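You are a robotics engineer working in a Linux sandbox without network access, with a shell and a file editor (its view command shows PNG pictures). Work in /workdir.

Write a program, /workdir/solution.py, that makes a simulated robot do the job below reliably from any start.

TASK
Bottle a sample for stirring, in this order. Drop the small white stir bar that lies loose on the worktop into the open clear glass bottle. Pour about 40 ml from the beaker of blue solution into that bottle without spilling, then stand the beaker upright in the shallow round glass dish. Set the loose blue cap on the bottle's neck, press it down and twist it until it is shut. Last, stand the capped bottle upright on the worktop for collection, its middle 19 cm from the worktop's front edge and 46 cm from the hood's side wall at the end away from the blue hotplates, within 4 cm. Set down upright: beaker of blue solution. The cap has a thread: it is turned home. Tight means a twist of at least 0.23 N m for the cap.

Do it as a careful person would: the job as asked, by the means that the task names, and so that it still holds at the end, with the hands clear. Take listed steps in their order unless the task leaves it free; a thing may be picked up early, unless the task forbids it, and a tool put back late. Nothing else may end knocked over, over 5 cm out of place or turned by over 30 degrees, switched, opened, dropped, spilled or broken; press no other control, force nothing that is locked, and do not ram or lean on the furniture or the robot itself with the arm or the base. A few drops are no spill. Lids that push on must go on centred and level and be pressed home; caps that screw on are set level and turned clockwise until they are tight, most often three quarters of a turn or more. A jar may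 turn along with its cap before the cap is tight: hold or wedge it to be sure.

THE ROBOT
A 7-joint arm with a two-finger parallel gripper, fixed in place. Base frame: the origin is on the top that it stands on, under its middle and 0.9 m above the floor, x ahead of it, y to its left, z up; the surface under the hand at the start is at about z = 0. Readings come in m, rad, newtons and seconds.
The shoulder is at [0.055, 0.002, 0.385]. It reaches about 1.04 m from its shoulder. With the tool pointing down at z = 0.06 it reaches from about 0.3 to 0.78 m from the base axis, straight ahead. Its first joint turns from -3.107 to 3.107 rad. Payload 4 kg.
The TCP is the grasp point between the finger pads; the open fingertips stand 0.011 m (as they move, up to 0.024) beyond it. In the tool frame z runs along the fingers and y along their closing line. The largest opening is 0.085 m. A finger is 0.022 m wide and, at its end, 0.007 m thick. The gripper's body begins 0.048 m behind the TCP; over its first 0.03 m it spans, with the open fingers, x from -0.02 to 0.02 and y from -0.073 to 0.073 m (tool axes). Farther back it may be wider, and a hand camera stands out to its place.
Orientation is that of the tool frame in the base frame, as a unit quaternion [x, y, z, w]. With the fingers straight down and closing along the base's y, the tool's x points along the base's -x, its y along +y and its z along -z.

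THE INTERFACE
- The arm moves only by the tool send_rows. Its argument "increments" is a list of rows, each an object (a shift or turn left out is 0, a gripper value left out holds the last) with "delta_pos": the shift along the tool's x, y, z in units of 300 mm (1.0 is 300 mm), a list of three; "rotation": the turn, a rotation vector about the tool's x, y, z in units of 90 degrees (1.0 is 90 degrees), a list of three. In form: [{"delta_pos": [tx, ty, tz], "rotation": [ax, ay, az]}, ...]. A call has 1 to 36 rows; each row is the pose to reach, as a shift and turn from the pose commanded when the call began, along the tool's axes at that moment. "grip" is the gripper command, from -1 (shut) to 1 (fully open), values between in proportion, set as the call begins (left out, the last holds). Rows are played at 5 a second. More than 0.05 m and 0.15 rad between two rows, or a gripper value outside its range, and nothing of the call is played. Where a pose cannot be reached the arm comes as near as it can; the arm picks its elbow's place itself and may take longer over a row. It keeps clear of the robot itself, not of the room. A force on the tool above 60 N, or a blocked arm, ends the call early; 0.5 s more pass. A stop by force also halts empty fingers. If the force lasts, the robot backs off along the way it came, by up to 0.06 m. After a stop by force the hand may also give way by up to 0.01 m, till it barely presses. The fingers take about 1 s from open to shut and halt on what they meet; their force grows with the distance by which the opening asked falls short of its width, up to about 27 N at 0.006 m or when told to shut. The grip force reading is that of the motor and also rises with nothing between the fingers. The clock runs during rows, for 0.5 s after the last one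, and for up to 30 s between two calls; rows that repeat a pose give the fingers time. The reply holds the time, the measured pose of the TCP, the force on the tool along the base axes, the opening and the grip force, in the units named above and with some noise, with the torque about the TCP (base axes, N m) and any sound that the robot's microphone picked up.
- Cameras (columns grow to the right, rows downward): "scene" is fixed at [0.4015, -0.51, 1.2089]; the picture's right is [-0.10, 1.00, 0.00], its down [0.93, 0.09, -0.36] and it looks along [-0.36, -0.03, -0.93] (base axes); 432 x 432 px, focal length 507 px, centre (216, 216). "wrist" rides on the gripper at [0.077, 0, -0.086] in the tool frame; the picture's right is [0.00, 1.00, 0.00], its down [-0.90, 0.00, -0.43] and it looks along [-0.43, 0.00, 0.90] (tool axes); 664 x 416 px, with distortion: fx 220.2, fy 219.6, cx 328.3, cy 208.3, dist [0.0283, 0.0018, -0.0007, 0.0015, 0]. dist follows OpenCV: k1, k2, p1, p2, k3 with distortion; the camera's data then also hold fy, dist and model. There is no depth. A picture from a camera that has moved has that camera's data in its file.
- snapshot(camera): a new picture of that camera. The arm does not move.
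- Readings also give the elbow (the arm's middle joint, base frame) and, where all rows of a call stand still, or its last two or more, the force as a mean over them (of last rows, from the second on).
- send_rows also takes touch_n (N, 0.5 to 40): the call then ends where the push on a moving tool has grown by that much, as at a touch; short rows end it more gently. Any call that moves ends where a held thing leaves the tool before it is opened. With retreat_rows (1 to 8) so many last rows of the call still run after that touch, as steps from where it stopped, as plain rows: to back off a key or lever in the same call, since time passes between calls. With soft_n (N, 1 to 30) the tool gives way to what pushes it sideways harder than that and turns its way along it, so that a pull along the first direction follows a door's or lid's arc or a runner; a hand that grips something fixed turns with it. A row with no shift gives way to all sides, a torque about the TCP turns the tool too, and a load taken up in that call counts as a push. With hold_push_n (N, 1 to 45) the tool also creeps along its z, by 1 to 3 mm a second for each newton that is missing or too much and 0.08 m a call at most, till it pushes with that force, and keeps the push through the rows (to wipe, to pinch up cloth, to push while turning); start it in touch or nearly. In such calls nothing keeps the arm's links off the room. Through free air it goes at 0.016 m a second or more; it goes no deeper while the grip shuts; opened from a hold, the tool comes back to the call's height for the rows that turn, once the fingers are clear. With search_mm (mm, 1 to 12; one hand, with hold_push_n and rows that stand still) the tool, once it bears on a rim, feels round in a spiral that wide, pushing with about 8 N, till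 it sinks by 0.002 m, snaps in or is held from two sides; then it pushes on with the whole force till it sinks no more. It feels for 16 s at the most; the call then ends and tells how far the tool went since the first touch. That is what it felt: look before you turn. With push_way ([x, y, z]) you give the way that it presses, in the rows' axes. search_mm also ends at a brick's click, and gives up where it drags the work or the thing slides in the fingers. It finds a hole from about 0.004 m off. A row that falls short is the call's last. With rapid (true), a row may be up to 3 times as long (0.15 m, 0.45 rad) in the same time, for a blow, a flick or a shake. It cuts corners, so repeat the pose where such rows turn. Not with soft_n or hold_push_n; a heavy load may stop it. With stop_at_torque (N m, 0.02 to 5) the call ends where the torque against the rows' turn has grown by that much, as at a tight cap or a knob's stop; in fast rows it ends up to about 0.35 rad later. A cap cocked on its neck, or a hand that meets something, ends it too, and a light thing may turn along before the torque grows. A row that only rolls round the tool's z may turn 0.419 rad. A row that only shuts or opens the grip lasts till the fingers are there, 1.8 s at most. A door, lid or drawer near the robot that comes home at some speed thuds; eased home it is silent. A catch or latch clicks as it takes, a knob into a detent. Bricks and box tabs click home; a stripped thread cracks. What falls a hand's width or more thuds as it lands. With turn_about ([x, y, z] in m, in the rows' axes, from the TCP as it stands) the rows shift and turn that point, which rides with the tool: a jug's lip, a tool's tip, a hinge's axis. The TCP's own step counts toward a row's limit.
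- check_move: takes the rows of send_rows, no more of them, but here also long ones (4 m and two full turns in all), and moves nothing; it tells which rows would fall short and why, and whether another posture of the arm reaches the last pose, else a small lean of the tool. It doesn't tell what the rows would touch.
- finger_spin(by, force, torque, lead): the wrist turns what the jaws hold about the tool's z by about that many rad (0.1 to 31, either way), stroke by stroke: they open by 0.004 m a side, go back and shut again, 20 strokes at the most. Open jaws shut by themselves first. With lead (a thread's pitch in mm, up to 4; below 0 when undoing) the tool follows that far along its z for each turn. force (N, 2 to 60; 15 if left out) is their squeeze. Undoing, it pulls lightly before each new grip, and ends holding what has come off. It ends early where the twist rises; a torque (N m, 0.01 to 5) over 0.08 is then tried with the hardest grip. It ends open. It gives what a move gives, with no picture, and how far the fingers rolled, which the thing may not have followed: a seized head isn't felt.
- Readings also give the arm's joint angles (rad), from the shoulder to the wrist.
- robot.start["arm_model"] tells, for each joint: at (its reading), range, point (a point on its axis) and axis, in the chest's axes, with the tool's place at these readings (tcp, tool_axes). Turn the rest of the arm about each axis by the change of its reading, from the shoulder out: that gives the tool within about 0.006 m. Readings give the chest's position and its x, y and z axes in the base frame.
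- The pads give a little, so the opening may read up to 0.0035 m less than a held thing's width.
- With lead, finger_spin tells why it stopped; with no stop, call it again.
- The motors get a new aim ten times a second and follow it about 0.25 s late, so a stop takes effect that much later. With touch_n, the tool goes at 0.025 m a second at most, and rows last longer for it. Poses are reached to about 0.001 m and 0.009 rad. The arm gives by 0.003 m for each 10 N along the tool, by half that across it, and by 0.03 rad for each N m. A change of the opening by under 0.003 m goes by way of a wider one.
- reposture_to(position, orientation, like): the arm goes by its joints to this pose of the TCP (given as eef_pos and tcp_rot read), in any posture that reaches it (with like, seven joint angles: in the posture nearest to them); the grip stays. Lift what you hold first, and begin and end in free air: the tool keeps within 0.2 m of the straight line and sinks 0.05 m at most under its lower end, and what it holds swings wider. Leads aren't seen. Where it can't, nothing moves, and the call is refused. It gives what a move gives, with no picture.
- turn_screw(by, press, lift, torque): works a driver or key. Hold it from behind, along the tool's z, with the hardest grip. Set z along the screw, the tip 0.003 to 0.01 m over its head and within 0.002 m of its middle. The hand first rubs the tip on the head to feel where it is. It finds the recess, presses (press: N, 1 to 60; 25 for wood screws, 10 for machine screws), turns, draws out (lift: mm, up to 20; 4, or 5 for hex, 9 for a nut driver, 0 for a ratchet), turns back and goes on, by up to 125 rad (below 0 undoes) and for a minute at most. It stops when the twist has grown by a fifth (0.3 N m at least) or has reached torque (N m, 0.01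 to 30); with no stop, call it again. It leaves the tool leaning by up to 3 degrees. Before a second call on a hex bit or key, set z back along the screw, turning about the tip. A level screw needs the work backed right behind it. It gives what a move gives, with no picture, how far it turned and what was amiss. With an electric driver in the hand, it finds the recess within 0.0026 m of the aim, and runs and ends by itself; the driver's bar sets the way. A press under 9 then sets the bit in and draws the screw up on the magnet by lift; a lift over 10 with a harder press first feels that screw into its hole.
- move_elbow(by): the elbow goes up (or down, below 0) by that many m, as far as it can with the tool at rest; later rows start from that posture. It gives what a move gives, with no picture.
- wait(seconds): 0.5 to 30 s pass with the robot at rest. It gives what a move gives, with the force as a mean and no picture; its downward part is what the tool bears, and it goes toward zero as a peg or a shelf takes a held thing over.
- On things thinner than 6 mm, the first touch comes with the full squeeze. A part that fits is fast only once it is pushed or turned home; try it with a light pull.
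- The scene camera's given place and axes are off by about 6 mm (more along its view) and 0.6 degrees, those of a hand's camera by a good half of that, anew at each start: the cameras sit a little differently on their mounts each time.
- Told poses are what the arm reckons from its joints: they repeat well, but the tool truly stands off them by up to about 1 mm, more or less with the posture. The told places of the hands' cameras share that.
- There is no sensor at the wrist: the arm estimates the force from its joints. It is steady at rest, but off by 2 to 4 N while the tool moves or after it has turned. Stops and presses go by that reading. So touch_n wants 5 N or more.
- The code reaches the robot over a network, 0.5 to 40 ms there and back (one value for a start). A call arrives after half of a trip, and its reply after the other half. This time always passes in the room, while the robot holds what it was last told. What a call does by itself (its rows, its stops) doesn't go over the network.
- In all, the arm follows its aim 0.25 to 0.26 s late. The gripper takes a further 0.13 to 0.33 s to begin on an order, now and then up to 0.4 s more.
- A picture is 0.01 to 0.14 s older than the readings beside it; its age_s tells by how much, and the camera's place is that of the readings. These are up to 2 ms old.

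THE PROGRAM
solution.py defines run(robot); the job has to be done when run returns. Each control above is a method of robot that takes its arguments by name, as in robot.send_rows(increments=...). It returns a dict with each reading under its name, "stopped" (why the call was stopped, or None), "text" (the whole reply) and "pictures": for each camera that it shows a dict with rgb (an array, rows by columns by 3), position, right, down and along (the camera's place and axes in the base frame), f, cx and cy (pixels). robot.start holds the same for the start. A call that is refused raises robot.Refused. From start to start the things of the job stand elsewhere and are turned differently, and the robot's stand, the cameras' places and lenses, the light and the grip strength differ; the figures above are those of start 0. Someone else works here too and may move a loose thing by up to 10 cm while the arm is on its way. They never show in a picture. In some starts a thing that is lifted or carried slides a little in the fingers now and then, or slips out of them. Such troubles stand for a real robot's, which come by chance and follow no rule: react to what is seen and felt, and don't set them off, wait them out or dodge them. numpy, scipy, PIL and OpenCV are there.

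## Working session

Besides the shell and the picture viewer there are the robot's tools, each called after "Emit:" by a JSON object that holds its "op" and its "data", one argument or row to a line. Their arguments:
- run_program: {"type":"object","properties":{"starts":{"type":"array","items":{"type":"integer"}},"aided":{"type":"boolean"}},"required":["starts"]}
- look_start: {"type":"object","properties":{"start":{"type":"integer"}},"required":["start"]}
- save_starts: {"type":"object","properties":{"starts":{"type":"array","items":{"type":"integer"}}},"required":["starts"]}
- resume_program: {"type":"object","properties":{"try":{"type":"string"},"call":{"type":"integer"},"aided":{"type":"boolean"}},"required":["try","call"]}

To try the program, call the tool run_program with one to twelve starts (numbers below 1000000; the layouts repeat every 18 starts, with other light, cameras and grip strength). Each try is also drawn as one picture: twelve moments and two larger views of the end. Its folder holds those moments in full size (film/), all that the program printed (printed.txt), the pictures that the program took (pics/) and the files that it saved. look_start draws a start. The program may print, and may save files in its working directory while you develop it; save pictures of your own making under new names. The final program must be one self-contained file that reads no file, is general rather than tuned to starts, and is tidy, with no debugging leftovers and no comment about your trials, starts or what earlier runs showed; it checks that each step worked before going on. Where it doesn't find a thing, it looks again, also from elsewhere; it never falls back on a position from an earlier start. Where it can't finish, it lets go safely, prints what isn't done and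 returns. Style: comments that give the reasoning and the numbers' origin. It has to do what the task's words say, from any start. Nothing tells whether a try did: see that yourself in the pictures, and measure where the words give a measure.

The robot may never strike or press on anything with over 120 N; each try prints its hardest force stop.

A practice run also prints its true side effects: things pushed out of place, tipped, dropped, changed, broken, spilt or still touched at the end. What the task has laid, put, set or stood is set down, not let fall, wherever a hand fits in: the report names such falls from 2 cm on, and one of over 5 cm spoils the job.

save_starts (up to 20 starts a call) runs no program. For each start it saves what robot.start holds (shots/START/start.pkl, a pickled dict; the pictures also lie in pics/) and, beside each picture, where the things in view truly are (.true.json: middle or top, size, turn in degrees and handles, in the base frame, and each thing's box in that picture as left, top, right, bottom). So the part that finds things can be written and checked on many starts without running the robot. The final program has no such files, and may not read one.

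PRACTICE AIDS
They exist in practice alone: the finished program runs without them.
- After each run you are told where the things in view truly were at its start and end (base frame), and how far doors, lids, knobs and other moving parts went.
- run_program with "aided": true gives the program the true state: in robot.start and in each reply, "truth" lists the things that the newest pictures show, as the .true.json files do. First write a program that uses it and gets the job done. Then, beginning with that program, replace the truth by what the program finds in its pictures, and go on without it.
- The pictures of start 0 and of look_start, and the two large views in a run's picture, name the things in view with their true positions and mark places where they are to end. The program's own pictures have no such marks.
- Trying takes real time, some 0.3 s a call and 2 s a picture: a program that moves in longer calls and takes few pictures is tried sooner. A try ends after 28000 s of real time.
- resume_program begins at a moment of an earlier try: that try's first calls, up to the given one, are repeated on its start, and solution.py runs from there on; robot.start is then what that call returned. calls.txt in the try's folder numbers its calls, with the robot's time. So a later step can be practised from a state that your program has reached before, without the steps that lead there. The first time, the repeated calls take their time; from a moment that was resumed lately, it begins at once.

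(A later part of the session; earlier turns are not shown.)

```bash
cd /workdir && grep -n -E "^(>>|FOUND|END (plan|gauge|stroke)|LOOK.*(HELD|REL))" runs/027_start10/log.txt | cut -c1-260 | head -70
```

```text
30:FOUND {'beaker': [0.1306, 0.6133], 'dish': [0.0791, 0.8076], 'bottle': [-0.012, 0.4944], 'cap': [0.0106, 0.6192], 'bar': [-0.0256, 0.3259]} {'beaker': 156, 'bar': -72} mount [2.2, 0.5, 0.9, -1.4, -7.2, -3.1] goal [0.021 0.602 0.   ]
31:>> Next: drop the stir bar into the bottle.
34:END plan cost 0.0000 0.8s
53:END plan cost 0.0000 0.1s
56:LOOK 15 beaker[2, -2] dish[1, -1] bottle[1, -1] cap[1, -1] HELD [1.0, -0.6, 0.1] yaw 140.0/140 tilt 41/40
72:>> Next: pour 40 ml into the bottle.
75:END plan cost 0.0045 1.8s
93:LOOK 20 dish[1, -1] bottle[1, -1] cap[1, -1] HELD [2.7, -2.3, 0.3] yaw -22.0/156 tilt 0/0
94:END gauge 79.2 0.1s
97:END plan None 0.8s
98:>> Trouble: there is no clear way to the bottle with the beaker.
102:END plan cost 0.0042 1.0s
143:FOUND {'beaker': [0.0665, 0.6903], 'dish': [0.0794, 0.8075], 'bottle': [-0.0121, 0.4945], 'cap': [0.0107, 0.6191]} {'beaker': 176, 'bar': -72} mount [2.1, 0.3, 1.0, -2.3, -6.8, -2.2] goal [0.021 0.602 0.   ]
144:>> Next: pour 40 ml into the bottle.
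147:END plan cost 0.0000 0.5s
165:LOOK 35 dish[1, -1] bottle[1, 0] cap[1, -1] HELD [2.2, -0.7, -0.4] yaw -2.0/176 tilt 0/0
166:END gauge 78.0 0.1s
169:END plan None 1.4s
170:>> Trouble: there is no clear way to the bottle with the beaker.
174:END plan cost 0.0015 0.3s
215:FOUND {'beaker': [0.1102, 0.7202], 'dish': [0.0795, 0.8072], 'bottle': [-0.0121, 0.4944], 'cap': [0.0107, 0.6191]} {'beaker': 120, 'bar': -72} mount [2.1, 0.5, 0.8, -1.9, -6.9, -2.0] goal [0.021 0.602 0.   ]
216:>> Next: pour 40 ml into the bottle.
219:END plan cost 0.0000 2.0s
237:LOOK 50 dish[1, -2] bottle[1, -1] cap[1, -1] HELD [1.8, -2.6, 0.0] yaw -60.0/120 tilt 0/0
238:END gauge 78.5 0.1s
241:END plan cost 0.0000 0.8s
244:LOOK 51 dish[1, -2] bottle[1, -1] cap[1, -1] HELD [3.1, -0.8, -0.3] yaw -30.0/150 tilt 0/0
249:LOOK 52 dish[1, -2] bottle[1, -1] cap[1, -1] HELD [2.5, -0.9, 0.4] yaw -30.0/150 tilt 0/0
250:END gauge 78.6 0.1s
252:LOOK 53 dish[1, -2] bottle[1, -1] cap[1, -1] HELD [2.3, -0.7, 2.3] yaw -30.0/150 tilt 43/43
253:LOOK 54 dish[1, -2] bottle[1, 0] cap[1, -1] HELD [1.3, -0.7, 1.3] yaw -30.0/150 tilt 43/43
258:LOOK 55 dish[1, -2] bottle[1, 0] cap[1, -1] HELD [2.1, -1.4, 0.1] yaw -30.0/150 tilt 0/0
259:END gauge 37.6 0.1s
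260:>> Next: stand the beaker in the dish.
263:END plan cost 0.0005 0.1s
266:LOOK 56 dish[1, -2] bottle[1, 0] cap[1, -1] HELD [0.0, -2.2, 0.1] yaw -90.0/90 tilt 0/0
269:LOOK 57 dish[1, -2] bottle[1, 0] cap[1, -1] HELD [0.0, -2.2, 0.1] yaw -90.0/90 tilt 0/0
285:>> Next: set the cap on the bottle.
288:END plan cost 0.0000 0.1s
307:END plan cost 0.0003 0.1s
310:LOOK 62 dish[2, -1] bottle[1, 0] beaker[1, -3] HELD [0.2, -0.6, -0.1] yaw -60.0/30 tilt 0/0 REL 309 z 0.202
324:>> Next: tighten the cap.
327:END plan cost 0.0000 3.0s
333:LOOK 63 dish[2, -1] beaker[1, -3] capped[1, 0] REL 309 z 0.133
336:LOOK 64 dish[2, -1] beaker[1, -3] capped[0, 0] REL 309 z 0.133
356:END stroke sunk 1.80 twist 0.12 0.1s
359:END plan cost 0.0000 4.2s
363:LOOK 65 dish[2, -1] beaker[1, -3] capped[0, 0] REL 119 z 0.132
366:LOOK 66 dish[2, -1] beaker[1, -3] capped[1, -1] REL 119 z 0.132
386:END stroke sunk 1.60 twist 0.07 0.1s
389:END plan cost 0.0000 4.2s
395:LOOK 67 dish[2, -1] beaker[1, -3] capped[0, 1] REL 288 z 0.13
398:LOOK 68 dish[2, -1] beaker[1, -3] capped[0, 0] REL 288 z 0.13
418:END stroke sunk 0.80 twist 0.55 0.1s
421:END plan cost 0.0000 4.4s
425:LOOK 69 dish[2, -1] beaker[1, -3] capped[0, 1] REL 21 z 0.129
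428:LOOK 70 dish[2, -1] beaker[1, -3] capped[1, 0] REL 21 z 0.129
448:END stroke sunk 0.00 twist 0.64 0.1s
449:>> Next: stand the bottle at its place.
452:END plan cost 0.0000 0.2s
457:LOOK 71 dish[2, -1] beaker[1, -3] capped[3, 2] REL 21 z 0.129
460:LOOK 72 dish[2, -1] beaker[1, -3] capped[0, -1] REL 21 z 0.129
470:END plan cost 0.0000 0.0s
482:LOOK 73 dish[2, -1] beaker[1, -3] capped[0, 0] REL 21 z 0.129
484:>> Done, with 42 ml poured.
```

```bash
cd /workdir && awk '/Next: set the cap/{f=1} f' runs/027_start14/log.txt | cut -c1-220 | head -130
```

```text
>> Next: set the cap on the bottle.
CALL approach ['cap']
CALL plan []
END plan cost 0.0000 0.2s
  215.4 [0.0103, 0.6193, 0.2146] az-0 l0 gap 0.0847 ff 0.1 F [0.4, -1.3, -4.8] Tz -0.22 the head leant on something, up to 21 N
  216.3 [0.0103, 0.6194, 0.2145] az-0 l0 gap 0.0847 ff 0.1 F [0.7, -1.2, -4.7] Tz -0.23 the head leant on something, up to 19 N
  217.4 [0.0103, 0.6193, 0.2151] az-0 l0 gap 0.066 ff 0.0 F [-0.6, -1.6, -4.4] Tz -0.24 the head leant on something, up to 20 N
CALL undisturbed ['cap']
LOOK 35 dish[1, -1] bottle[0, 1] cap[0, 0] beaker[0, -2]
END undisturbed True 0.4s
  219.9 [0.0099, 0.6196, 0.0859] az-0 l0 gap 0.066 ff 0.0 F [1.0, -3.0, -1.1] Tz -0.04 the head leant on something, up to 20 N
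LOOK 36 dish[1, -1] bottle[0, 1] cap[0, 0] beaker[0, -2]
CALL sight ['cap']
END sight ([0.0104, 0.6195, 0.027], np.float64(0.93)) 0.0s
END approach  0.8s
CALL feel_down [10]
  223.3 [0.0108, 0.6199, 0.0266] az-0 l0 gap 0.066 ff 0.1 F [-1.4, 1.6, -1.4] Tz -0.04 the head leant on something, up to 20 N
END feel_down 0.0005999999999999998 0.0s
  225.1 [0.0108, 0.62, 0.0262] az-0 l0 gap 0.0469 ff 25.4 F [-0.6, 1.0, 0.3] Tz -0.12 the head leant on something, up to 20 N
  227.8 [0.0111, 0.6191, 0.2146] az-0 l0 gap 0.0469 ff 26.0 F [0.5, 0.0, -1.7] Tz -0.34 the head leant on something, up to 21 N
CALL bring ['bottle']
CALL plan []
END plan cost 0.0000 0.0s
  229.9 [-0.0122, 0.4906, 0.2152] az-0 l0 gap 0.0469 ff 25.6 F [0.6, 0.1, -2.0] Tz -0.18 the head leant on something, up to 25 N
CALL undisturbed ['bottle']
LOOK 37 dish[1, -1] bottle[0, 1] beaker[0, -2] HELD [0.8, -0.4, 0.2] yaw -90.0/-0 tilt 0/nan REL 185 z 0.202
END undisturbed True 0.3s
END bring  0.3s
  231.3 [0.0244, 0.4893, 0.2144] az-0 l0 gap 0.0469 ff 25.8 F [-0.4, 1.4, -1.6] Tz -0.08 the head leant on something, up to 22 N
  232.6 [0.0248, 0.4896, 0.1712] az-0 l0 gap 0.0469 ff 25.6 F [0.6, 0.4, -1.2] Tz -0.06 the head leant on something, up to 21 N
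CALL feel_down [6, 0.012]
  236.2 [0.0249, 0.4896, 0.1466] az-0 l0 gap 0.0469 ff 25.7 F [-3.0, -0.2, -0.5] Tz 0.09 the head leant on something, up to 22 N stopped in row 16: the force on the tool changed by as much as was asked; the commanded pos
END feel_down 0.0006000000000000172 0.0s
CALL release []
  237.5 [0.0249, 0.4895, 0.1465] az-0 l0 gap 0.066 ff 0.0 F [-2.5, -0.4, -0.6] Tz 0.07 the head leant on something, up to 21 N
  239.0 [0.0249, 0.4891, 0.2152] az-0 l0 gap 0.066 ff 0.1 F [-1.5, 1.6, -1.4] Tz -0.21 the head leant on something, up to 22 N
END release  0.0s
>> Next: tighten the cap.
CALL approach ['capped']
CALL plan []
END plan cost 0.0000 0.5s
  245.4 [0.0197, 0.7, 0.2704] az90 l15 gap 0.066 ff 0.0 F [-0.3, 2.5, -2.6] Tz -0.14 the head leant on something, up to 22 N
  253.2 [0.0251, 0.4894, 0.2149] az-0 l0 gap 0.066 ff 0.0 F [-0.8, 1.0, -1.5] Tz -0.19 the head leant on something, up to 22 N
  254.1 [0.0247, 0.4892, 0.2147] az0 l0 gap 0.066 ff 0.1 F [-0.9, 1.5, -1.0] Tz -0.12 the head leant on something, up to 20 N
  254.8 [0.0247, 0.4892, 0.2147] az0 l0 gap 0.066 ff 0.0 F [-0.9, 1.6, -1.2] Tz -0.1 the head leant on something, up to 20 N
CALL undisturbed ['capped']
LOOK 38 dish[1, -1] beaker[0, -2] capped[0, -1] REL 185 z 0.133
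END undisturbed True 0.2s
  256.0 [0.0237, 0.4892, 0.2046] az0 l0 gap 0.066 ff 0.1 F [-1.0, 0.6, 0.0] Tz 0.16 the head leant on something, up to 20 N
LOOK 39 dish[1, -1] beaker[0, -2] capped[-1, 0] REL 185 z 0.133
CALL sight ['capped']
END sight ([0.0241, 0.4897, 0.147], np.float64(0.95)) 0.0s
END approach  1.2s
CALL stroke []
  257.5 [0.0235, 0.4894, 0.2046] az0 l0 gap 0.0248 ff 0.0 F [-1.2, 0.6, 0.0] Tz 0.1 the head leant on something, up to 20 N
CALL feel_down [8, 0.008]
  262.2 [0.0242, 0.4907, 0.1706] az0 l0 gap 0.0248 ff 0.0 F [-0.6, 2.0, 1.8] Tz -0.04 the head leant on something, up to 22 N stopped in row 21: the force on the tool changed by as much as was asked; the commanded pose n
END feel_down -0.0004723225390381447 0.0s
  264.3 [0.024, 0.4911, 0.1704] az0 l0 gap 0.0252 ff 1.4 F [0.3, 0.4, 13.2] Tz -0.05 the head leant on something, up to 23 N
  265.4 [0.024, 0.4911, 0.1704] az0 l0 gap 0.0252 ff 1.0 F [0.3, -0.6, 14.6] Tz -0.03 the head leant on something, up to 23 N
  267.5 [0.0239, 0.4917, 0.1703] az0 l0 gap 0.0258 ff 2.9 F [0.7, -3.7, 28.2] Tz -0.09 the head leant on something, up to 27 N
  268.6 [0.024, 0.4907, 0.1701] az0 l0 gap 0.0265 ff 3.6 F [0.1, -1.4, 28.6] Tz -0.08 the head leant on something, up to 28 N
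  270.7 [0.0237, 0.4916, 0.1704] az0 l0 gap 0.0258 ff 5.1 F [0.9, -4.4, 42.1] Tz -0.09 the head leant on something, up to 32 N hardest press of base, trunk or arm so far: 32 N
  271.8 [0.024, 0.4903, 0.1702] az0 l0 gap 0.0275 ff 8.6 F [-0.7, -0.9, 43.7] Tz -0.18 the head leant on something, up to 33 N hardest press of base, trunk or arm so far: 33 N
  275.3 [0.0246, 0.4902, 0.1687] az-102 l-0 gap 0.0265 ff 5.8 F [2.6, -0.3, 44.6] Tz -0.18 the head leant on something, up to 34 N hardest press of base, trunk or arm so far: 34 N
  276.8 [0.0243, 0.4899, 0.1683] az-136 l-0 gap 0.0265 ff 5.9 F [3.6, -1.0, 39.9] Tz -0.1 the head leant on something, up to 34 N hardest press of base, trunk or arm so far: 34 N
  278.3 [0.0238, 0.4902, 0.1684] az-170 l0 gap 0.0269 ff 7.1 F [4.5, 1.8, 44.0] Tz -0.11 the head leant on something, up to 34 N hardest press of base, trunk or arm so far: 34 N
  279.8 [0.0237, 0.4895, 0.1694] az-170 l0 gap 0.0279 ff 0.0 F [4.9, 7.1, -3.0] Tz -0.24 the head leant on something, up to 32 N hardest press of base, trunk or arm so far: 34 N stopped in row 5: the held thing left the 
  280.9 [0.0242, 0.49, 0.2147] az-170 l0 gap 0.0248 ff 0.1 F [4.0, 6.6, -3.4] Tz -0.27 the head leant on something, up to 24 N hardest press of base, trunk or arm so far: 34 N
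END stroke sunk 1.80 twist 0.14 0.1s
CALL approach ['capped']
CALL plan []
END plan cost 0.0000 0.3s
  287.1 [0.0247, 0.4905, 0.2151] az0 l-0 gap 0.0248 ff 0.0 F [0.0, 0.8, -1.0] Tz -0.26 the head leant on something, up to 23 N hardest press of base, trunk or arm so far: 34 N
  288.4 [0.0242, 0.4902, 0.2149] az0 l-0 gap 0.0663 ff 0.1 F [-0.1, 1.2, -0.3] Tz -0.25 the head leant on something, up to 23 N hardest press of base, trunk or arm so far: 34 N
CALL undisturbed ['capped']
LOOK 40 dish[1, -1] beaker[0, -2] capped[0, 0] REL 355 z 0.132
END undisturbed True 0.2s
  289.5 [0.0248, 0.4899, 0.2044] az0 l-0 gap 0.0663 ff 0.1 F [1.4, -1.2, 1.0] Tz -0.09 the head leant on something, up to 23 N hardest press of base, trunk or arm so far: 34 N
LOOK 41 dish[1, -1] beaker[0, -2] capped[0, 0] REL 355 z 0.132
CALL sight ['capped']
END sight ([0.0242, 0.4903, 0.1452], np.float64(0.93)) 0.0s
END approach  0.8s
CALL stroke []
  290.8 [0.0249, 0.4896, 0.204] az0 l-0 gap 0.0248 ff 0.2 F [1.6, -0.8, 0.2] Tz -0.08 the head leant on something, up to 23 N hardest press of base, trunk or arm so far: 34 N
CALL feel_down [8, 0.008]
  295.6 [0.0251, 0.4905, 0.1688] az0 l-0 gap 0.0248 ff 0.0 F [-0.3, -1.2, 0.0] Tz 0.03 the head leant on something, up to 24 N hardest press of base, trunk or arm so far: 34 N stopped in row 21: the force on the tool cha
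END feel_down -0.00047232253903811694 0.0s
  297.7 [0.0248, 0.4911, 0.1685] az0 l0 gap 0.0255 ff 1.4 F [0.6, -2.7, 13.6] Tz -0.07 the head leant on something, up to 26 N hardest press of base, trunk or arm so far: 34 N
  298.8 [0.0246, 0.4901, 0.1686] az0 l0 gap 0.0252 ff 0.4 F [-1.2, 0.3, 14.4] Tz -0.11 the head leant on something, up to 27 N hardest press of base, trunk or arm so far: 34 N
  300.9 [0.0245, 0.491, 0.1684] az0 l0 gap 0.0258 ff 2.4 F [-0.2, -1.6, 27.8] Tz -0.09 the head leant on something, up to 30 N hardest press of base, trunk or arm so far: 34 N
  302.0 [0.0245, 0.4902, 0.1684] az0 l0 gap 0.0258 ff 2.1 F [-0.1, -0.7, 29.7] Tz -0.13 the head leant on something, up to 30 N hardest press of base, trunk or arm so far: 34 N
  304.1 [0.0242, 0.4913, 0.1684] az0 l0 gap 0.0258 ff 4.5 F [0.4, -2.9, 42.7] Tz -0.13 the head leant on something, up to 32 N hardest press of base, trunk or arm so far: 34 N
  305.2 [0.0243, 0.49, 0.1683] az0 l0 gap 0.0265 ff 5.8 F [1.3, -1.8, 42.5] Tz -0.2 the head leant on something, up to 34 N hardest press of base, trunk or arm so far: 34 N
  308.7 [0.0232, 0.4902, 0.1671] az-102 l-0 gap 0.0258 ff 4.4 F [-1.2, -0.9, 44.2] Tz -0.04 the head leant on something, up to 36 N hardest press of base, trunk or arm so far: 35 N
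  310.2 [0.0224, 0.4911, 0.1668] az-136 l0 gap 0.0258 ff 4.6 F [0.2, 1.7, 42.8] Tz -0.2 the head leant on something, up to 35 N hardest press of base, trunk or arm so far: 35 N
  311.7 [0.0225, 0.4917, 0.1664] az-170 l0 gap 0.0258 ff 4.4 F [1.7, 3.4, 42.5] Tz -0.13 the head leant on something, up to 36 N hardest press of base, trunk or arm so far: 35 N
  313.3 [0.0243, 0.489, 0.1678] az-170 l0 gap 0.0275 ff 0.1 F [2.1, 6.4, -1.4] Tz -0.12 the head leant on something, up to 33 N hardest press of base, trunk or arm so far: 35 N stopped in row 6: the held thing left the t
  314.9 [0.0219, 0.4918, 0.2151] az-170 l0 gap 0.0245 ff 0.1 F [1.6, 6.3, -1.7] Tz -0.15 the head leant on something, up to 25 N hardest press of base, trunk or arm so far: 35 N
END stroke sunk 1.90 twist 0.03 0.1s
CALL approach ['capped']
CALL plan []
END plan cost 0.0000 0.2s
  321.0 [0.022, 0.4919, 0.2151] az-0 l0 gap 0.0245 ff 0.1 F [-1.1, 1.1, 0.2] Tz -0.14 the head leant on something, up to 23 N hardest press of base, trunk or arm so far: 35 N
  322.5 [0.0222, 0.4914, 0.2148] az-0 l0 gap 0.066 ff 0.0 F [-1.4, 0.7, -0.0] Tz -0.15 the head leant on something, up to 23 N hardest press of base, trunk or arm so far: 35 N
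CALL undisturbed ['capped']
LOOK 42 dish[1, -1] beaker[0, -2] capped[-2, 1] REL 165 z 0.13
END undisturbed True 0.2s
  323.6 [0.024, 0.4914, 0.2052] az-0 l0 gap 0.066 ff 0.0 F [-1.6, 2.1, 1.6] Tz -0.01 the head leant on something, up to 24 N hardest press of base, trunk or arm so far: 35 N
LOOK 43 dish[1, -1] beaker[0, -2] capped[0, 0] REL 165 z 0.13
CALL sight ['capped']
END sight ([0.024, 0.491, 0.1433], np.float64(0.95)) 0.0s
END approach  0.7s
CALL stroke []
  325.0 [0.024, 0.4914, 0.205] az-0 l0 gap 0.0248 ff 0.0 F [-1.6, 1.8, 0.8] Tz 0.0 the head leant on something, up to 23 N hardest press of base, trunk or arm so far: 35 N
CALL feel_down [8, 0.008]
  330.1 [0.0238, 0.4924, 0.1669] az-0 l0 gap 0.0248 ff 0.1 F [1.9, -0.4, 0.1] Tz 0.07 the head leant on something, up to 25 N hardest press of base, trunk or arm so far: 35 N stopped in row 23: the force on the tool chan
END feel_down -0.00047232253903811694 0.0s
  332.2 [0.0236, 0.4927, 0.1667] az-0 l0 gap 0.0252 ff 1.0 F [2.8, -2.0, 13.9] Tz 0.08 the head leant on something, up to 27 N hardest press of base, trunk or arm so far: 35 N
  333.3 [0.024, 0.4921, 0.1667] az-0 l-0 gap 0.0252 ff 1.5 F [0.0, -1.0, 14.1] Tz 0.06 the head leant on something, up to 28 N hardest press of base, trunk or arm so far: 35 N
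  335.4 [0.0239, 0.4927, 0.1666] az-0 l-0 gap 0.0258 ff 2.3 F [0.8, -3.7, 27.9] Tz 0.0 the head leant on something, up to 30 N hardest press of base, trunk or arm so far: 35 N
  337.2 [0.0241, 0.4916, 0.1666] az-0 l-0 gap 0.0258 ff 4.8 F [1.3, -1.4, 28.9] Tz 0.06 the head leant on something, up to 31 N hardest press of base, trunk or arm so far: 35 N
  339.3 [0.024, 0.4916, 0.1664] az0 l-0 gap 0.0269 ff 6.7 F [1.3, -4.4, 42.8] Tz -0.04 the head leant on something, up to 34 N hardest press of base, trunk or arm so far: 35 N
  340.9 [0.0243, 0.491, 0.1664] az0 l-0 gap 0.0272 ff 10.0 F [-0.7, -0.4, 42.8] Tz -0.15 the head leant on something, up to 35 N hardest press of base, trunk or arm so far: 35 N
  344.9 [0.0256, 0.4917, 0.1656] az-101 l-0 gap 0.0248 ff 17.0 F [2.4, 1.5, 43.2] Tz 0.16 the head leant on something, up to 36 N hardest press of base, trunk or arm so far: 36 N
  346.4 [0.0254, 0.492, 0.1658] az-120 l0 gap 0.0255 ff 0.0 F [3.7, 2.5, -1.6] Tz -0.18 the head leant on something, up to 36 N hardest press of base, trunk or arm so far: 36 N stopped in row 5: the held thing left the t
>> Trouble: the turn was stopped: stopped in row 5: the held thing left the tool; the commanded pose is now the measured one.
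CALL empty_hand []
  347.7 [0.0256, 0.4919, 0.215] az-120 l-0 gap 0.0255 ff 0.0 F [1.9, 3.8, -2.6] Tz -0.1 the head leant on something, up to 24 N hardest press of base, trunk or arm so far: 36 N
  349.4 [0.0261, 0.4921, 0.2149] az-121 l-0 gap 0.0847 ff 0.0 F [3.3, 2.7, -1.6] Tz -0.1 the head leant on something, up to 24 N hardest press of base, trunk or arm so far: 36 N
```

```bash
cd /workdir && grep -c "leant on" runs/*/log.txt | grep -v ":0" ; grep -c "hardest press" runs/*/log.txt | grep -v ":0"; head -40 runs/027_start14/log.txt | cut -c1-250; ls runs/027_start14 | grep -v pkl; cat runs/027_start14/printed.txt
```

```text
runs/027_start14/log.txt:261
runs/027_start14/log.txt:169
  0.0 [-0.1527, 0.3437, 0.4365] az180 l0 gap 0.0853 ff 0.0 F [0.0, 0.0, 0.0] Tz 0.0
  4.4 [0.0, 0.3677, 0.2466] az90 l15 gap 0.0853 ff 0.1 F [-2.9, -4.6, 1.7] Tz -0.11 the head leant on something, up to 20 N
  5.3 [0.0, 0.3677, 0.2467] az90 l15 gap 0.0853 ff 0.1 F [-2.6, -4.9, 1.7] Tz -0.13 the head leant on something, up to 17 N
LOOK 1
  10.0 [0.0888, 0.3452, 0.2525] az20 l20 gap 0.0853 ff 0.1 F [-3.1, -4.6, 3.4] Tz 0.04 the head leant on something, up to 19 N
  10.9 [0.0889, 0.3453, 0.2526] az20 l20 gap 0.0853 ff 0.0 F [-2.8, -4.6, 3.1] Tz 0.04 the head leant on something, up to 18 N
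LOOK 2
  13.3 [-0.0969, 0.4985, 0.2328] az30 l20 gap 0.0853 ff 0.0 F [-2.5, -6.0, 2.5] Tz 0.21 the head leant on something, up to 21 N
  14.2 [-0.097, 0.4984, 0.2324] az30 l20 gap 0.0853 ff 0.1 F [-3.0, -6.4, 2.6] Tz 0.24 the head leant on something, up to 21 N
LOOK 3
  16.6 [0.1276, 0.5529, 0.2527] az40 l20 gap 0.0853 ff 0.1 F [-4.0, -4.5, 1.8] Tz -0.03 the head leant on something, up to 22 N
LOOK 4
  18.8 [-0.0118, 0.6887, 0.2291] az70 l25 gap 0.0853 ff 0.0 F [-1.9, -4.9, 3.0] Tz -0.1 the head leant on something, up to 22 N
LOOK 5
  20.5 [0.0305, 0.7959, 0.2139] az100 l40 gap 0.0853 ff 0.0 F [-2.2, -3.0, 2.5] Tz -0.21 the head leant on something, up to 21 N
LOOK 6
  22.5 [0.2003, 0.7461, 0.2342] az90 l35 gap 0.0853 ff 0.0 F [-1.2, -3.4, 2.3] Tz -0.17 the head leant on something, up to 24 N
LOOK 7
  24.4 [0.2553, 0.6417, 0.2568] az130 l30 gap 0.0853 ff 0.0 F [-0.8, -1.3, 2.0] Tz -0.1 the head leant on something, up to 22 N
LOOK 8
  26.2 [0.121, 0.608, 0.2171] az150 l30 gap 0.0853 ff 0.1 F [0.7, -1.0, 1.5] Tz -0.23 the head leant on something, up to 22 N
LOOK 9
  28.7 [0.3003, 0.4666, 0.2768] az165 l15 gap 0.0853 ff 0.1 F [-1.0, -0.5, -1.2] Tz -0.14 the head leant on something, up to 22 N
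  29.6 [0.3002, 0.4668, 0.2769] az165 l15 gap 0.0853 ff 0.0 F [-0.6, 0.0, -0.9] Tz -0.14 the head leant on something, up to 20 N
LOOK 10
  31.9 [0.2845, 0.2802, 0.2802] az160 l12 gap 0.0853 ff 0.0 F [1.4, 0.1, -0.4] Tz -0.08 the head leant on something, up to 26 N
LOOK 11
  34.3 [0.1333, 0.4203, 0.2196] az180 l25 gap 0.0853 ff 0.0 F [0.0, -0.8, -0.3] Tz -0.33 the head leant on something, up to 22 N
LOOK 12
FOUND {'beaker': [-0.0412, 0.7325], 'dish': [0.0348, 0.9002], 'bottle': [0.0246, 0.4899], 'cap': [0.0102, 0.6196], 'bar': [0.13, 0.5598]} {'beaker': 248, 'bar': -8} mount [2.1, -0.6, -7.0, -3.1, 1.0, -0.7] goal [0.021 0.604 0.   ]
>> Next: drop the stir bar into the bottle.
CALL approach ['bar']
CALL plan []
END plan cost 0.0000 1.4s
  65.7 [0.02, 0.5497, 0.2697] az90 l15 gap 0.0853 ff 0.0 F [-2.3, -4.6, 3.2] Tz -0.29 the head leant on something, up to 24 N
  71.8 [0.1378, 0.5588, 0.2154] az-8 l0 gap 0.0853 ff 0.1 F [-2.2, -5.1, 1.3] Tz -0.18 the head leant on something, up to 22 N
  72.7 [0.1378, 0.5588, 0.2152] az-8 l0 gap 0.0853 ff 0.1 F [-2.2, -4.6, 0.8] Tz -0.16 the head leant on something, up to 22 N
  74.4 [0.1382, 0.5586, 0.2149] az-8 l0 gap 0.0296 ff 0.0 F [-2.2, -5.3, 0.9] Tz -0.05 the head leant on something, up to 22 N
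CALL undisturbed ['bar']
LOOK 13 beaker[1, 1] dish[1, -1] bottle[1, 0] cap[0, 0] bar[0, 0]
calls.txt
film
film.png
log.txt
pics
printed.txt
solution.py
Next: drop the stir bar into the bottle.
Next: pour 40 ml into the bottle.
Next: stand the beaker in the dish.
Next: set the cap on the bottle.
solution.py:1619: RuntimeWarning: invalid value encountered in arccos
  e.append('HELD %s yaw %s/%.0f tilt %s/%.0f'%(np.round(1000*(c-self.frame@t['centre']),1).tolist(),t['yaw'],np.degrees(azimuth_of(self.frame@R[:,0])),t['tilt'],np.degrees(np.arccos(R[2,2]))))
Next: tighten the cap.
Trouble: the turn was stopped: stopped in row 5: the held thing left the tool; the commanded pose is now the measured one.
Next: tighten the cap.
Trouble: there is no room to turn the cap.
Next: tighten the cap.
Trouble: there is no room to turn the cap.
Next: tighten the cap.
Next: stand the bottle at its place.
Done, with 40 ml poured.
clock 799.9 looks 90 real 1651 cpu 187
```

View /workdir/runs/027_start14/film.png

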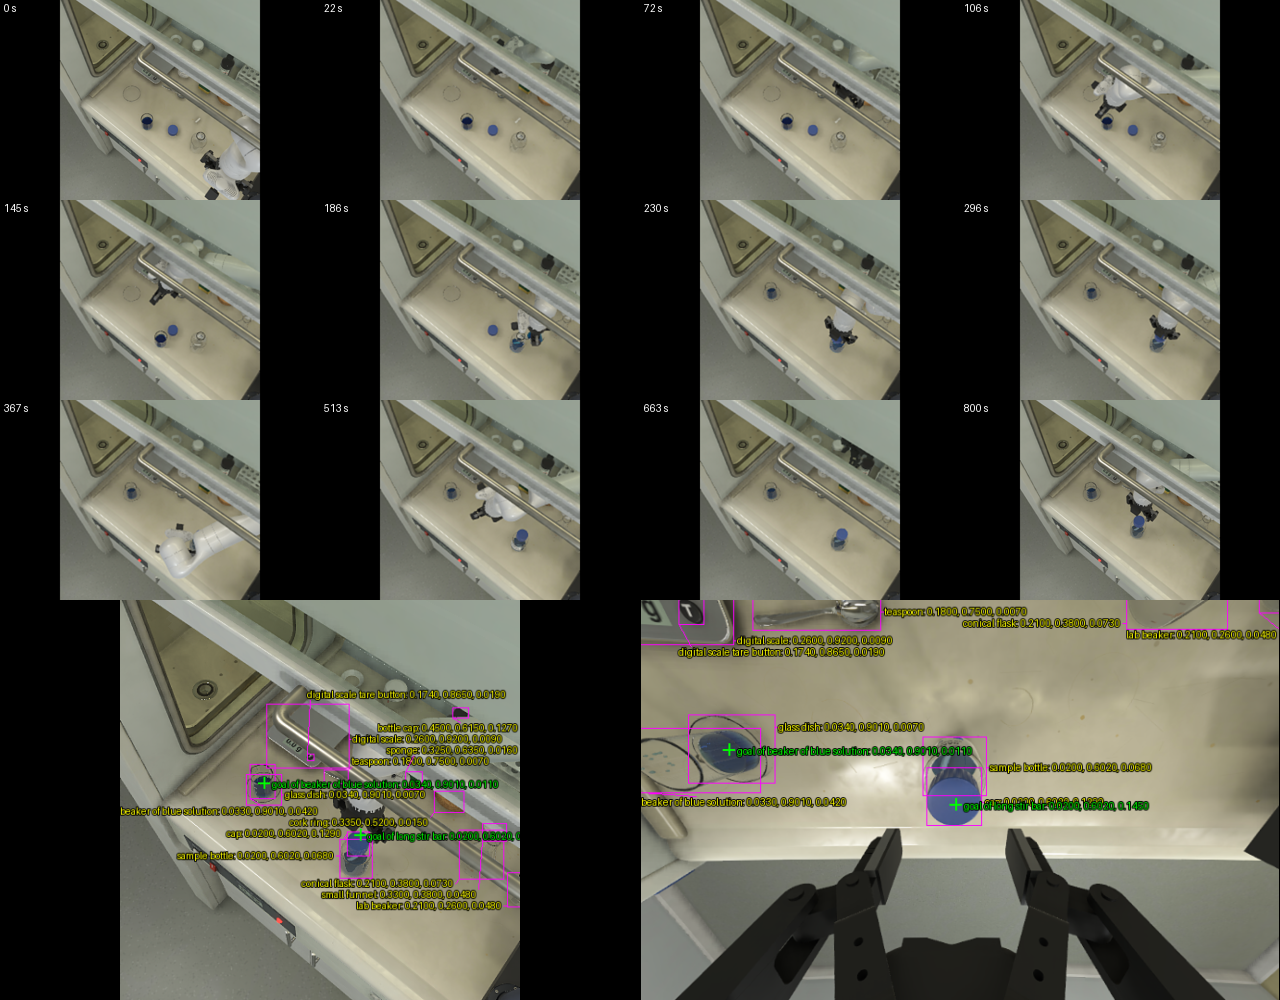

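```bash
cd /workdir && awk '/Trouble: the turn was/{f=1} f' runs/027_start14/log.txt | sed 's/the head leant on something, up to [0-9]* N//; s/hardest press of base, trunk or arm so far: [0-9]* N//' | grep -v "^LOOK [0-9]*$" | cut -c1-200 | head -120
```

```text
>> Trouble: the turn was stopped: stopped in row 5: the held thing left the tool; the commanded pose is now the measured one.
CALL empty_hand []
  347.7 [0.0256, 0.4919, 0.215] az-120 l-0 gap 0.0255 ff 0.0 F [1.9, 3.8, -2.6] Tz -0.1  
  349.4 [0.0261, 0.4921, 0.2149] az-121 l-0 gap 0.0847 ff 0.0 F [3.3, 2.7, -1.6] Tz -0.1  
END empty_hand  0.0s
  359.3 [-0.0224, 0.3883, 0.2472] az90 l15 gap 0.0847 ff 0.1 F [2.3, 1.9, 0.6] Tz -0.14  
  360.2 [-0.0224, 0.3884, 0.2472] az90 l15 gap 0.0847 ff 0.0 F [2.2, 2.0, 0.5] Tz -0.14  
LOOK 44 REL 257 z 0.129
  363.2 [0.0675, 0.3654, 0.2535] az20 l20 gap 0.0847 ff 0.1 F [0.3, 0.8, 0.4] Tz -0.12  
LOOK 45 REL 257 z 0.129
  365.7 [-0.1193, 0.5194, 0.2335] az30 l20 gap 0.0847 ff 0.0 F [-0.1, 1.0, 0.5] Tz -0.17  
  366.6 [-0.1191, 0.5193, 0.2333] az30 l20 gap 0.0847 ff 0.1 F [-0.4, 0.6, 0.3] Tz -0.11  
LOOK 46 REL 257 z 0.129
  368.9 [0.1053, 0.5726, 0.253] az40 l20 gap 0.0847 ff 0.0 F [-1.8, 0.7, 0.1] Tz -0.18  
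LOOK 47 REL 257 z 0.129
  371.1 [-0.0333, 0.7088, 0.2296] az70 l25 gap 0.0847 ff 0.2 F [1.7, 1.6, 1.0] Tz -0.17  
LOOK 48 REL 257 z 0.129
  372.9 [0.0089, 0.8166, 0.2148] az100 l40 gap 0.0847 ff 0.1 F [1.0, 2.2, 1.7] Tz -0.03  
LOOK 49 REL 257 z 0.129
  374.8 [0.1776, 0.7661, 0.2351] az90 l35 gap 0.0847 ff 0.0 F [2.4, 2.5, 2.2] Tz 0.08  
LOOK 50 REL 257 z 0.129
  381.8 [0.2326, 0.6623, 0.2568] az130 l30 gap 0.0847 ff 0.2 F [1.9, 3.1, 0.2] Tz 0.03  
  382.7 [0.2327, 0.6623, 0.2569] az130 l30 gap 0.0847 ff 0.0 F [2.1, 3.2, 0.2] Tz 0.03  
LOOK 51 REL 257 z 0.129
  384.5 [0.0978, 0.6277, 0.2168] az150 l30 gap 0.0847 ff 0.0 F [5.2, 4.5, -1.6] Tz 0.35  
LOOK 52 REL 257 z 0.129
  386.9 [0.2782, 0.4865, 0.2773] az165 l15 gap 0.0847 ff 0.1 F [5.4, 5.7, 0.1] Tz 0.08  
LOOK 53 REL 257 z 0.129
  389.1 [0.2621, 0.3007, 0.2798] az160 l12 gap 0.0847 ff 0.1 F [5.1, 5.5, -2.2] Tz 0.1  
LOOK 54 REL 257 z 0.129
  391.5 [0.1113, 0.4405, 0.219] az180 l25 gap 0.0847 ff 0.0 F [5.6, 4.8, 0.0] Tz 0.15  
LOOK 55 REL 257 z 0.129
FOUND {'beaker': [0.0322, 0.9023], 'dish': [0.0342, 0.9003], 'capped': [0.0253, 0.4918]} {'beaker': 88, 'bar': -8, 'cap': 0} mount [2.1, -0.6, -7.0, -3.1, 1.0, -0.7] goal [0.021 0.604 0.   ]
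>> Next: tighten the cap.
CALL approach ['capped']
CALL plan []
END plan cost 0.0000 0.6s
  418.1 [0.0199, 0.6998, 0.2698] az90 l15 gap 0.0847 ff 0.0 F [2.0, 0.8, 0.6] Tz -0.04  
  425.6 [0.0251, 0.4916, 0.215] az-0 l-0 gap 0.0847 ff 0.0 F [1.1, -0.6, -1.0] Tz -0.12  
  426.5 [0.0251, 0.4917, 0.2149] az-0 l-0 gap 0.0847 ff 0.0 F [0.9, -0.3, -0.8] Tz -0.14  
  427.6 [0.025, 0.4915, 0.2149] az-0 l-0 gap 0.066 ff 0.0 F [0.4, 0.3, -0.9] Tz -0.19  
CALL undisturbed ['capped']
LOOK 56 beaker[-1, 1] dish[0, -1] capped[0, 0] REL 257 z 0.129
END undisturbed True 0.2s
  428.7 [0.0258, 0.4918, 0.205] az-0 l-0 gap 0.066 ff 0.1 F [0.6, -0.6, 0.4] Tz -0.12  
LOOK 57 beaker[-1, 1] dish[0, -1] capped[1, 0] REL 257 z 0.129
CALL sight ['capped']
END sight ([0.0256, 0.4917, 0.1433], np.float64(0.9)) 0.0s
END approach  1.4s
CALL stroke []
  430.3 [0.0256, 0.492, 0.205] az-0 l-0 gap 0.0252 ff 0.1 F [0.1, -0.4, 1.1] Tz -0.13  
CALL feel_down [8, 0.008]
  435.5 [0.0263, 0.4924, 0.1658] az-0 l-0 gap 0.0252 ff 0.0 F [1.0, -1.3, -2.8] Tz -0.01   stopped in row 24: the force on the tool changed by as much as was asked; the commanded pose now lies on the 
END feel_down -0.0015723225390381068 0.0s
  437.6 [0.026, 0.4929, 0.1657] az-0 l0 gap 0.0255 ff 3.4 F [2.1, -3.9, 13.6] Tz 0.06  
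  439.0 [0.0261, 0.4915, 0.1656] az-0 l-0 gap 0.0401 ff 0.0 F [0.6, -0.0, 13.6] Tz 0.0   stopped in row 3: the held thing left the tool; the commanded pose is now the measured one
  441.1 [0.0257, 0.4914, 0.1658] az0 l-0 gap 0.0279 ff 10.0 F [3.6, -8.7, 24.2] Tz 0.06  
  442.2 [0.0269, 0.4883, 0.1661] az0 l-0 gap 0.0241 ff 0.5 F [0.5, -3.9, 29.5] Tz 0.09   stopped in row 3: the held thing left the tool; the commanded pose is now the measured one
  444.3 [0.0262, 0.491, 0.1654] az0 l0 gap 0.0279 ff 12.0 F [4.5, -7.1, 34.0] Tz 0.11  
  445.4 [0.027, 0.4889, 0.1653] az0 l-0 gap 0.0265 ff 7.5 F [1.7, -1.4, 42.3] Tz 0.07  
  448.9 [0.0294, 0.4907, 0.1654] az-101 l-1 gap 0.0258 ff 6.5 F [4.1, 2.7, 44.1] Tz 0.27  
  450.6 [0.0294, 0.488, 0.1397] az-137 l0 gap 0.0833 ff 6.2 F [3.7, 8.4, 8.2] Tz 0.16  
  452.1 [0.0279, 0.4917, 0.1255] az-170 l0 gap 0.0881 ff 0.0 F [3.4, 10.4, 29.4] Tz 0.28  
  454.0 [0.0232, 0.5009, 0.1516] az-170 l0 gap 0.0598 ff 6.2 F [6.2, 4.6, 8.1] Tz -0.22  
  455.0 [0.0234, 0.4953, 0.1656] az-170 l0 gap 0.0265 ff 0.4 F [3.9, 6.5, -4.7] Tz -0.1   stopped in row 3: the held thing left the tool; the commanded pose is now the measured one
END stroke sunk 39.80 twist 0.34 0.1s
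CALL approach ['capped']
CALL plan []
END plan None 37.9s
END approach  37.9s
>> Trouble: there is no room to turn the cap.
CALL empty_hand []
  486.3 [0.0238, 0.4955, 0.2152] az-170 l0 gap 0.0255 ff 0.0 F [5.0, 6.9, -4.3] Tz -0.11  
  488.0 [0.024, 0.4957, 0.215] az-170 l0 gap 0.0853 ff 0.1 F [5.2, 7.2, -3.7] Tz -0.06  
END empty_hand  0.0s
  499.8 [0.0028, 0.3383, 0.2473] az90 l15 gap 0.0853 ff 0.0 F [1.1, 2.5, -2.5] Tz -0.03  
  500.7 [0.0028, 0.3383, 0.2472] az90 l15 gap 0.0853 ff 0.0 F [1.1, 2.4, -2.3] Tz -0.03  
LOOK 58 REL 257 z 0.129
  504.9 [0.0919, 0.3155, 0.2527] az20 l20 gap 0.0853 ff 0.0 F [0.2, 1.0, -0.5] Tz 0.0  
  505.8 [0.0919, 0.3156, 0.2528] az20 l20 gap 0.0853 ff 0.1 F [0.1, 1.3, -0.6] Tz -0.02  
LOOK 59 REL 257 z 0.129
  508.3 [-0.0945, 0.4682, 0.2325] az30 l20 gap 0.0853 ff 0.2 F [1.2, 0.9, -0.8] Tz 0.07  
LOOK 60 REL 257 z 0.129
  510.7 [0.1297, 0.5221, 0.2525] az40 l20 gap 0.0853 ff 0.1 F [3.1, 1.1, -1.0] Tz -0.06  
LOOK 61 REL 257 z 0.129
  512.8 [-0.009, 0.6589, 0.2295] az70 l25 gap 0.0853 ff 0.0 F [2.3, 1.4, -1.4] Tz 0.16  
LOOK 62 REL 257 z 0.129
  514.6 [0.0337, 0.7665, 0.2146] az100 l40 gap 0.0853 ff 0.1 F [3.8, 4.2, -0.7] Tz 0.48  
LOOK 63 REL 257 z 0.129
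  516.5 [0.2025, 0.7166, 0.2354] az90 l35 gap 0.0853 ff 0.1 F [1.9, 1.8, -0.5] Tz 0.18  
LOOK 64 REL 257 z 0.129
  522.4 [0.2578, 0.612, 0.2568] az130 l30 gap 0.0853 ff 0.1 F [3.3, 5.1, -1.1] Tz 0.53  
  523.3 [0.2579, 0.6121, 0.2569] az130 l30 gap 0.0853 ff 0.1 F [3.1, 5.3, -1.2] Tz 0.51  
LOOK 65 REL 257 z 0.129
  525.1 [0.1234, 0.5782, 0.2176] az150 l30 gap 0.0853 ff 0.1 F [3.7, 4.9, -2.8] Tz 0.44  
LOOK 66 REL 257 z 0.129
  527.4 [0.3035, 0.4362, 0.2774] az165 l15 gap 0.0853 ff 0.1 F [4.6, 6.7, -3.0] Tz 0.25  
  529.5 [0.2869, 0.2505, 0.2795] az160 l12 gap 0.0853 ff 0.0 F [5.2, 5.8, -3.2] Tz 0.16  
  531.9 [0.1362, 0.3902, 0.2192] az180 l25 gap 0.0853 ff 0.0 F [5.4, 5.9, -4.8] Tz 0.25  
LOOK 69 REL 257 z 0.129
FOUND {'beaker': [0.0321, 0.9029], 'dish': [0.0341, 0.9004], 'capped': [0.0329, 0.4883]} {'beaker': 92, 'bar': -8, 'cap': 0} mount [2.1, -0.6, -7.0, -3.1, 1.0, -0.7] goal [0.021 0.604 0.   ]
>> Next: tighten the cap.
CALL approach ['capped']
CALL plan []
END plan cost 0.0000 0.6s
  557.0 [0.0202, 0.7, 0.2697] az90 l15 gap 0.0853 ff 0.1 F [2.6, 1.3, -3.2] Tz 0.17  
  564.5 [0.0333, 0.4883, 0.2146] az-0 l-0 gap 0.0853 ff 0.0 F [0.9, -0.6, -3.0] Tz 0.0  
  565.4 [0.0332, 0.4883, 0.2145] az-0 l0 gap 0.0853 ff 0.1 F [0.8, -1.0, -2.9] Tz 0.02  
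  566.7 [0.0336, 0.488, 0.2147] az0 l0 gap 0.0663 ff 0.1 F [-0.2, 0.4, -2.7] Tz 0.07  
CALL undisturbed ['capped']
LOOK 70 beaker[-1, 2] dish[0, -1] capped[0, 0] REL 257 z 0.129
END undisturbed True 0.2s
  567.9 [0.0327, 0.488, 0.2053] az0 l0 gap 0.0663 ff 0.1 F [2.0, -0.8, -2.8] Tz 0.12  
LOOK 71 beaker[-1, 2] dish[0, -1] capped[0, 0] REL 257 z 0.129
CALL sight ['capped']
END sight ([0.0332, 0.4881, 0.143], np.float64(0.9)) 0.0s
END approach  1.4s
CALL stroke []
  569.4 [0.0329, 0.4882, 0.2053] az0 l0 gap 0.0252 ff 0.1 F [1.8, -0.9, -3.1] Tz 0.08  
CALL feel_down [8, 0.008]
```

```bash
cd /workdir && awk '/Next: stand the beaker/{f=1} f' runs/027_start16/log.txt | cut -c1-220 | head -40;  grep -E "HELD|gauge" runs/027_start16/log.txt | cut -c1-200
```

```text
>> Next: stand the beaker in the dish.
CALL bring ['dish']
CALL plan []
END plan cost 0.0004 0.1s
  166.5 [0.1306, 0.7075, 0.2153] az135 l45 gap 0.0537 ff 23.7 F [-0.9, -2.0, -2.6] Tz -0.2
CALL undisturbed ['dish']
LOOK 27 dish[2, -1] bottle[1, 0] cap[1, 0] HELD [1.7, -0.8, -0.3] yaw -30.0/150 tilt 0/0
END undisturbed True 0.2s
END bring  0.3s
LOOK 28 dish[3, -1] bottle[1, 0] cap[1, 0] HELD [1.7, -1.8, -0.3] yaw -30.0/150 tilt 0/0
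  169.6 [0.0009, 0.8352, 0.2144] az135 l45 gap 0.0537 ff 23.9 F [-2.1, -1.2, -3.2] Tz -0.19
  171.9 [0.0017, 0.8353, 0.0731] az135 l45 gap 0.0537 ff 23.9 F [-1.2, -2.9, -0.9] Tz -0.21
CALL feel_down [6, 0.012]
  174.9 [0.0021, 0.8361, 0.057] az135 l45 gap 0.0537 ff 24.0 F [-0.1, 1.7, 0.9] Tz 0.02 stopped in row 12: the force on the tool changed by as much as was asked; the commanded pose now lies on the row's line, as far alon
  175.8 [0.0013, 0.8343, 0.0595] az135 l45 gap 0.0537 ff 23.6 F [0.4, 1.8, -0.5] Tz 0.04
  177.6 [0.0015, 0.8358, 0.0568] az135 l45 gap 0.0537 ff 24.2 F [-0.9, -1.6, 0.0] Tz -0.11 stopped in row 6: the force on the tool changed by as much as was asked; the commanded pose now lies on the row's line, as far al
END feel_down 0.008980417180799234 0.0s
  179.9 [0.0, 0.8345, 0.2143] az135 l45 gap 0.0537 ff 24.0 F [-0.1, -1.6, -2.7] Tz -0.3
>> Trouble: the beaker bears on something higher than the dish's floor.
CALL empty_hand []
  180.8 [0.0001, 0.8345, 0.2151] az135 l45 gap 0.0537 ff 23.9 F [-0.2, -2.1, -2.1] Tz -0.33
CALL plan []
END plan cost 0.0013 0.3s
  184.3 [0.1275, 0.6432, 0.216] az106 l45 gap 0.0537 ff 23.6 F [0.1, 0.7, -5.9] Tz 0.08
  185.2 [0.1275, 0.6432, 0.2152] az105 l45 gap 0.0537 ff 24.2 F [0.6, 0.6, -5.1] Tz 0.19
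  187.5 [0.1283, 0.6436, 0.07] az105 l45 gap 0.054 ff 23.2 F [1.1, -1.3, -3.7] Tz 0.24
CALL feel_down [6, 0.012]
  189.9 [0.1281, 0.6443, 0.0594] az106 l45 gap 0.054 ff 23.5 F [-1.3, -0.4, 0.0] Tz -0.14 stopped in row 9: the force on the tool changed by as much as was asked; the commanded pose now lies on the row's line, as far alo
  190.8 [0.128, 0.643, 0.0623] az105 l45 gap 0.054 ff 24.2 F [-1.3, 0.0, -0.8] Tz -0.21
  192.3 [0.1278, 0.6435, 0.0597] az105 l45 gap 0.054 ff 23.4 F [0.9, 1.5, 0.5] Tz 0.13 stopped in row 5: the force on the tool changed by as much as was asked; the commanded pose now lies on the row's line, as far along 
END feel_down 0.014880417180799237 0.0s
CALL release []
  193.7 [0.1278, 0.6435, 0.0596] az105 l45 gap 0.0852 ff 0.2 F [0.8, 1.4, 0.1] Tz 0.11
  196.0 [0.1271, 0.6436, 0.215] az105 l45 gap 0.0852 ff 0.1 F [0.4, 1.4, -1.0] Tz 0.3
END release  0.0s
  196.9 [0.127, 0.6435, 0.2146] az105 l45 gap 0.0852 ff 0.0 F [0.8, 1.5, -0.7] Tz 0.39
  197.7 [0.127, 0.6435, 0.2147] az105 l45 gap 0.0852 ff 0.0 F [0.8, 1.4, -0.4] Tz 0.36
END empty_hand  0.4s
  202.5 [-0.0222, 0.3877, 0.2464] az90 l15 gap 0.0852 ff 0.1 F [1.5, -0.7, 1.1] Tz 0.18
  203.4 [-0.0223, 0.3879, 0.2463] az90 l15 gap 0.0852 ff 0.0 F [1.6, -0.7, 1.3] Tz 0.16
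LOOK 15 beaker[2, -1] dish[2, -1] bottle[1, 0] cap[1, 0] HELD [0.2, 0.3, -0.7] yaw 20.0/20 tilt 40/40
CALL gauge []
LOOK 21 dish[2, -1] bottle[1, 0] cap[1, 0] HELD [2.5, -3.1, 0.0] yaw -40.0/140 tilt 0/0
END gauge 77.4 0.1s
LOOK 22 dish[2, -1] bottle[1, 0] cap[1, 0] HELD [1.7, 0.6, 0.1] yaw 19.0/-160 tilt 0/0
CALL gauge []
LOOK 23 dish[2, -1] bottle[2, 0] cap[1, 0] HELD [1.8, 0.7, 0.6] yaw 19.0/-160 tilt 0/0
END gauge 77.9 0.1s
LOOK 24 dish[2, -1] bottle[2, 0] cap[1, 0] HELD [1.8, 0.7, 0.4] yaw 20.0/-160 tilt 44/44
LOOK 25 dish[2, -1] bottle[1, 0] cap[1, 0] HELD [1.8, 0.7, 0.4] yaw 20.0/-160 tilt 44/44
CALL gauge []
LOOK 26 dish[2, -1] bottle[1, 0] cap[1, 0] HELD [2.7, 0.7, 0.1] yaw 20.0/-160 tilt 0/0
END gauge 33.9 0.1s
LOOK 27 dish[2, -1] bottle[1, 0] cap[1, 0] HELD [1.7, -0.8, -0.3] yaw -30.0/150 tilt 0/0
LOOK 28 dish[3, -1] bottle[1, 0] cap[1, 0] HELD [1.7, -1.8, -0.3] yaw -30.0/150 tilt 0/0
LOOK 43 dish[2, 0] bottle[1, 0] cap[1, 0] HELD [1.0, -1.9, -0.1] yaw -60.0/120 tilt 0/0
LOOK 44 dish[2, -1] bottle[1, 0] cap[1, 0] HELD [1.0, -1.9, -0.1] yaw -60.0/120 tilt 0/0
LOOK 49 dish[2, 0] bottle[1, 0] beaker[2, -2] HELD [-0.0, -0.5, -0.2] yaw -90.0/60 tilt 0/0 REL 280 z 0.202
```

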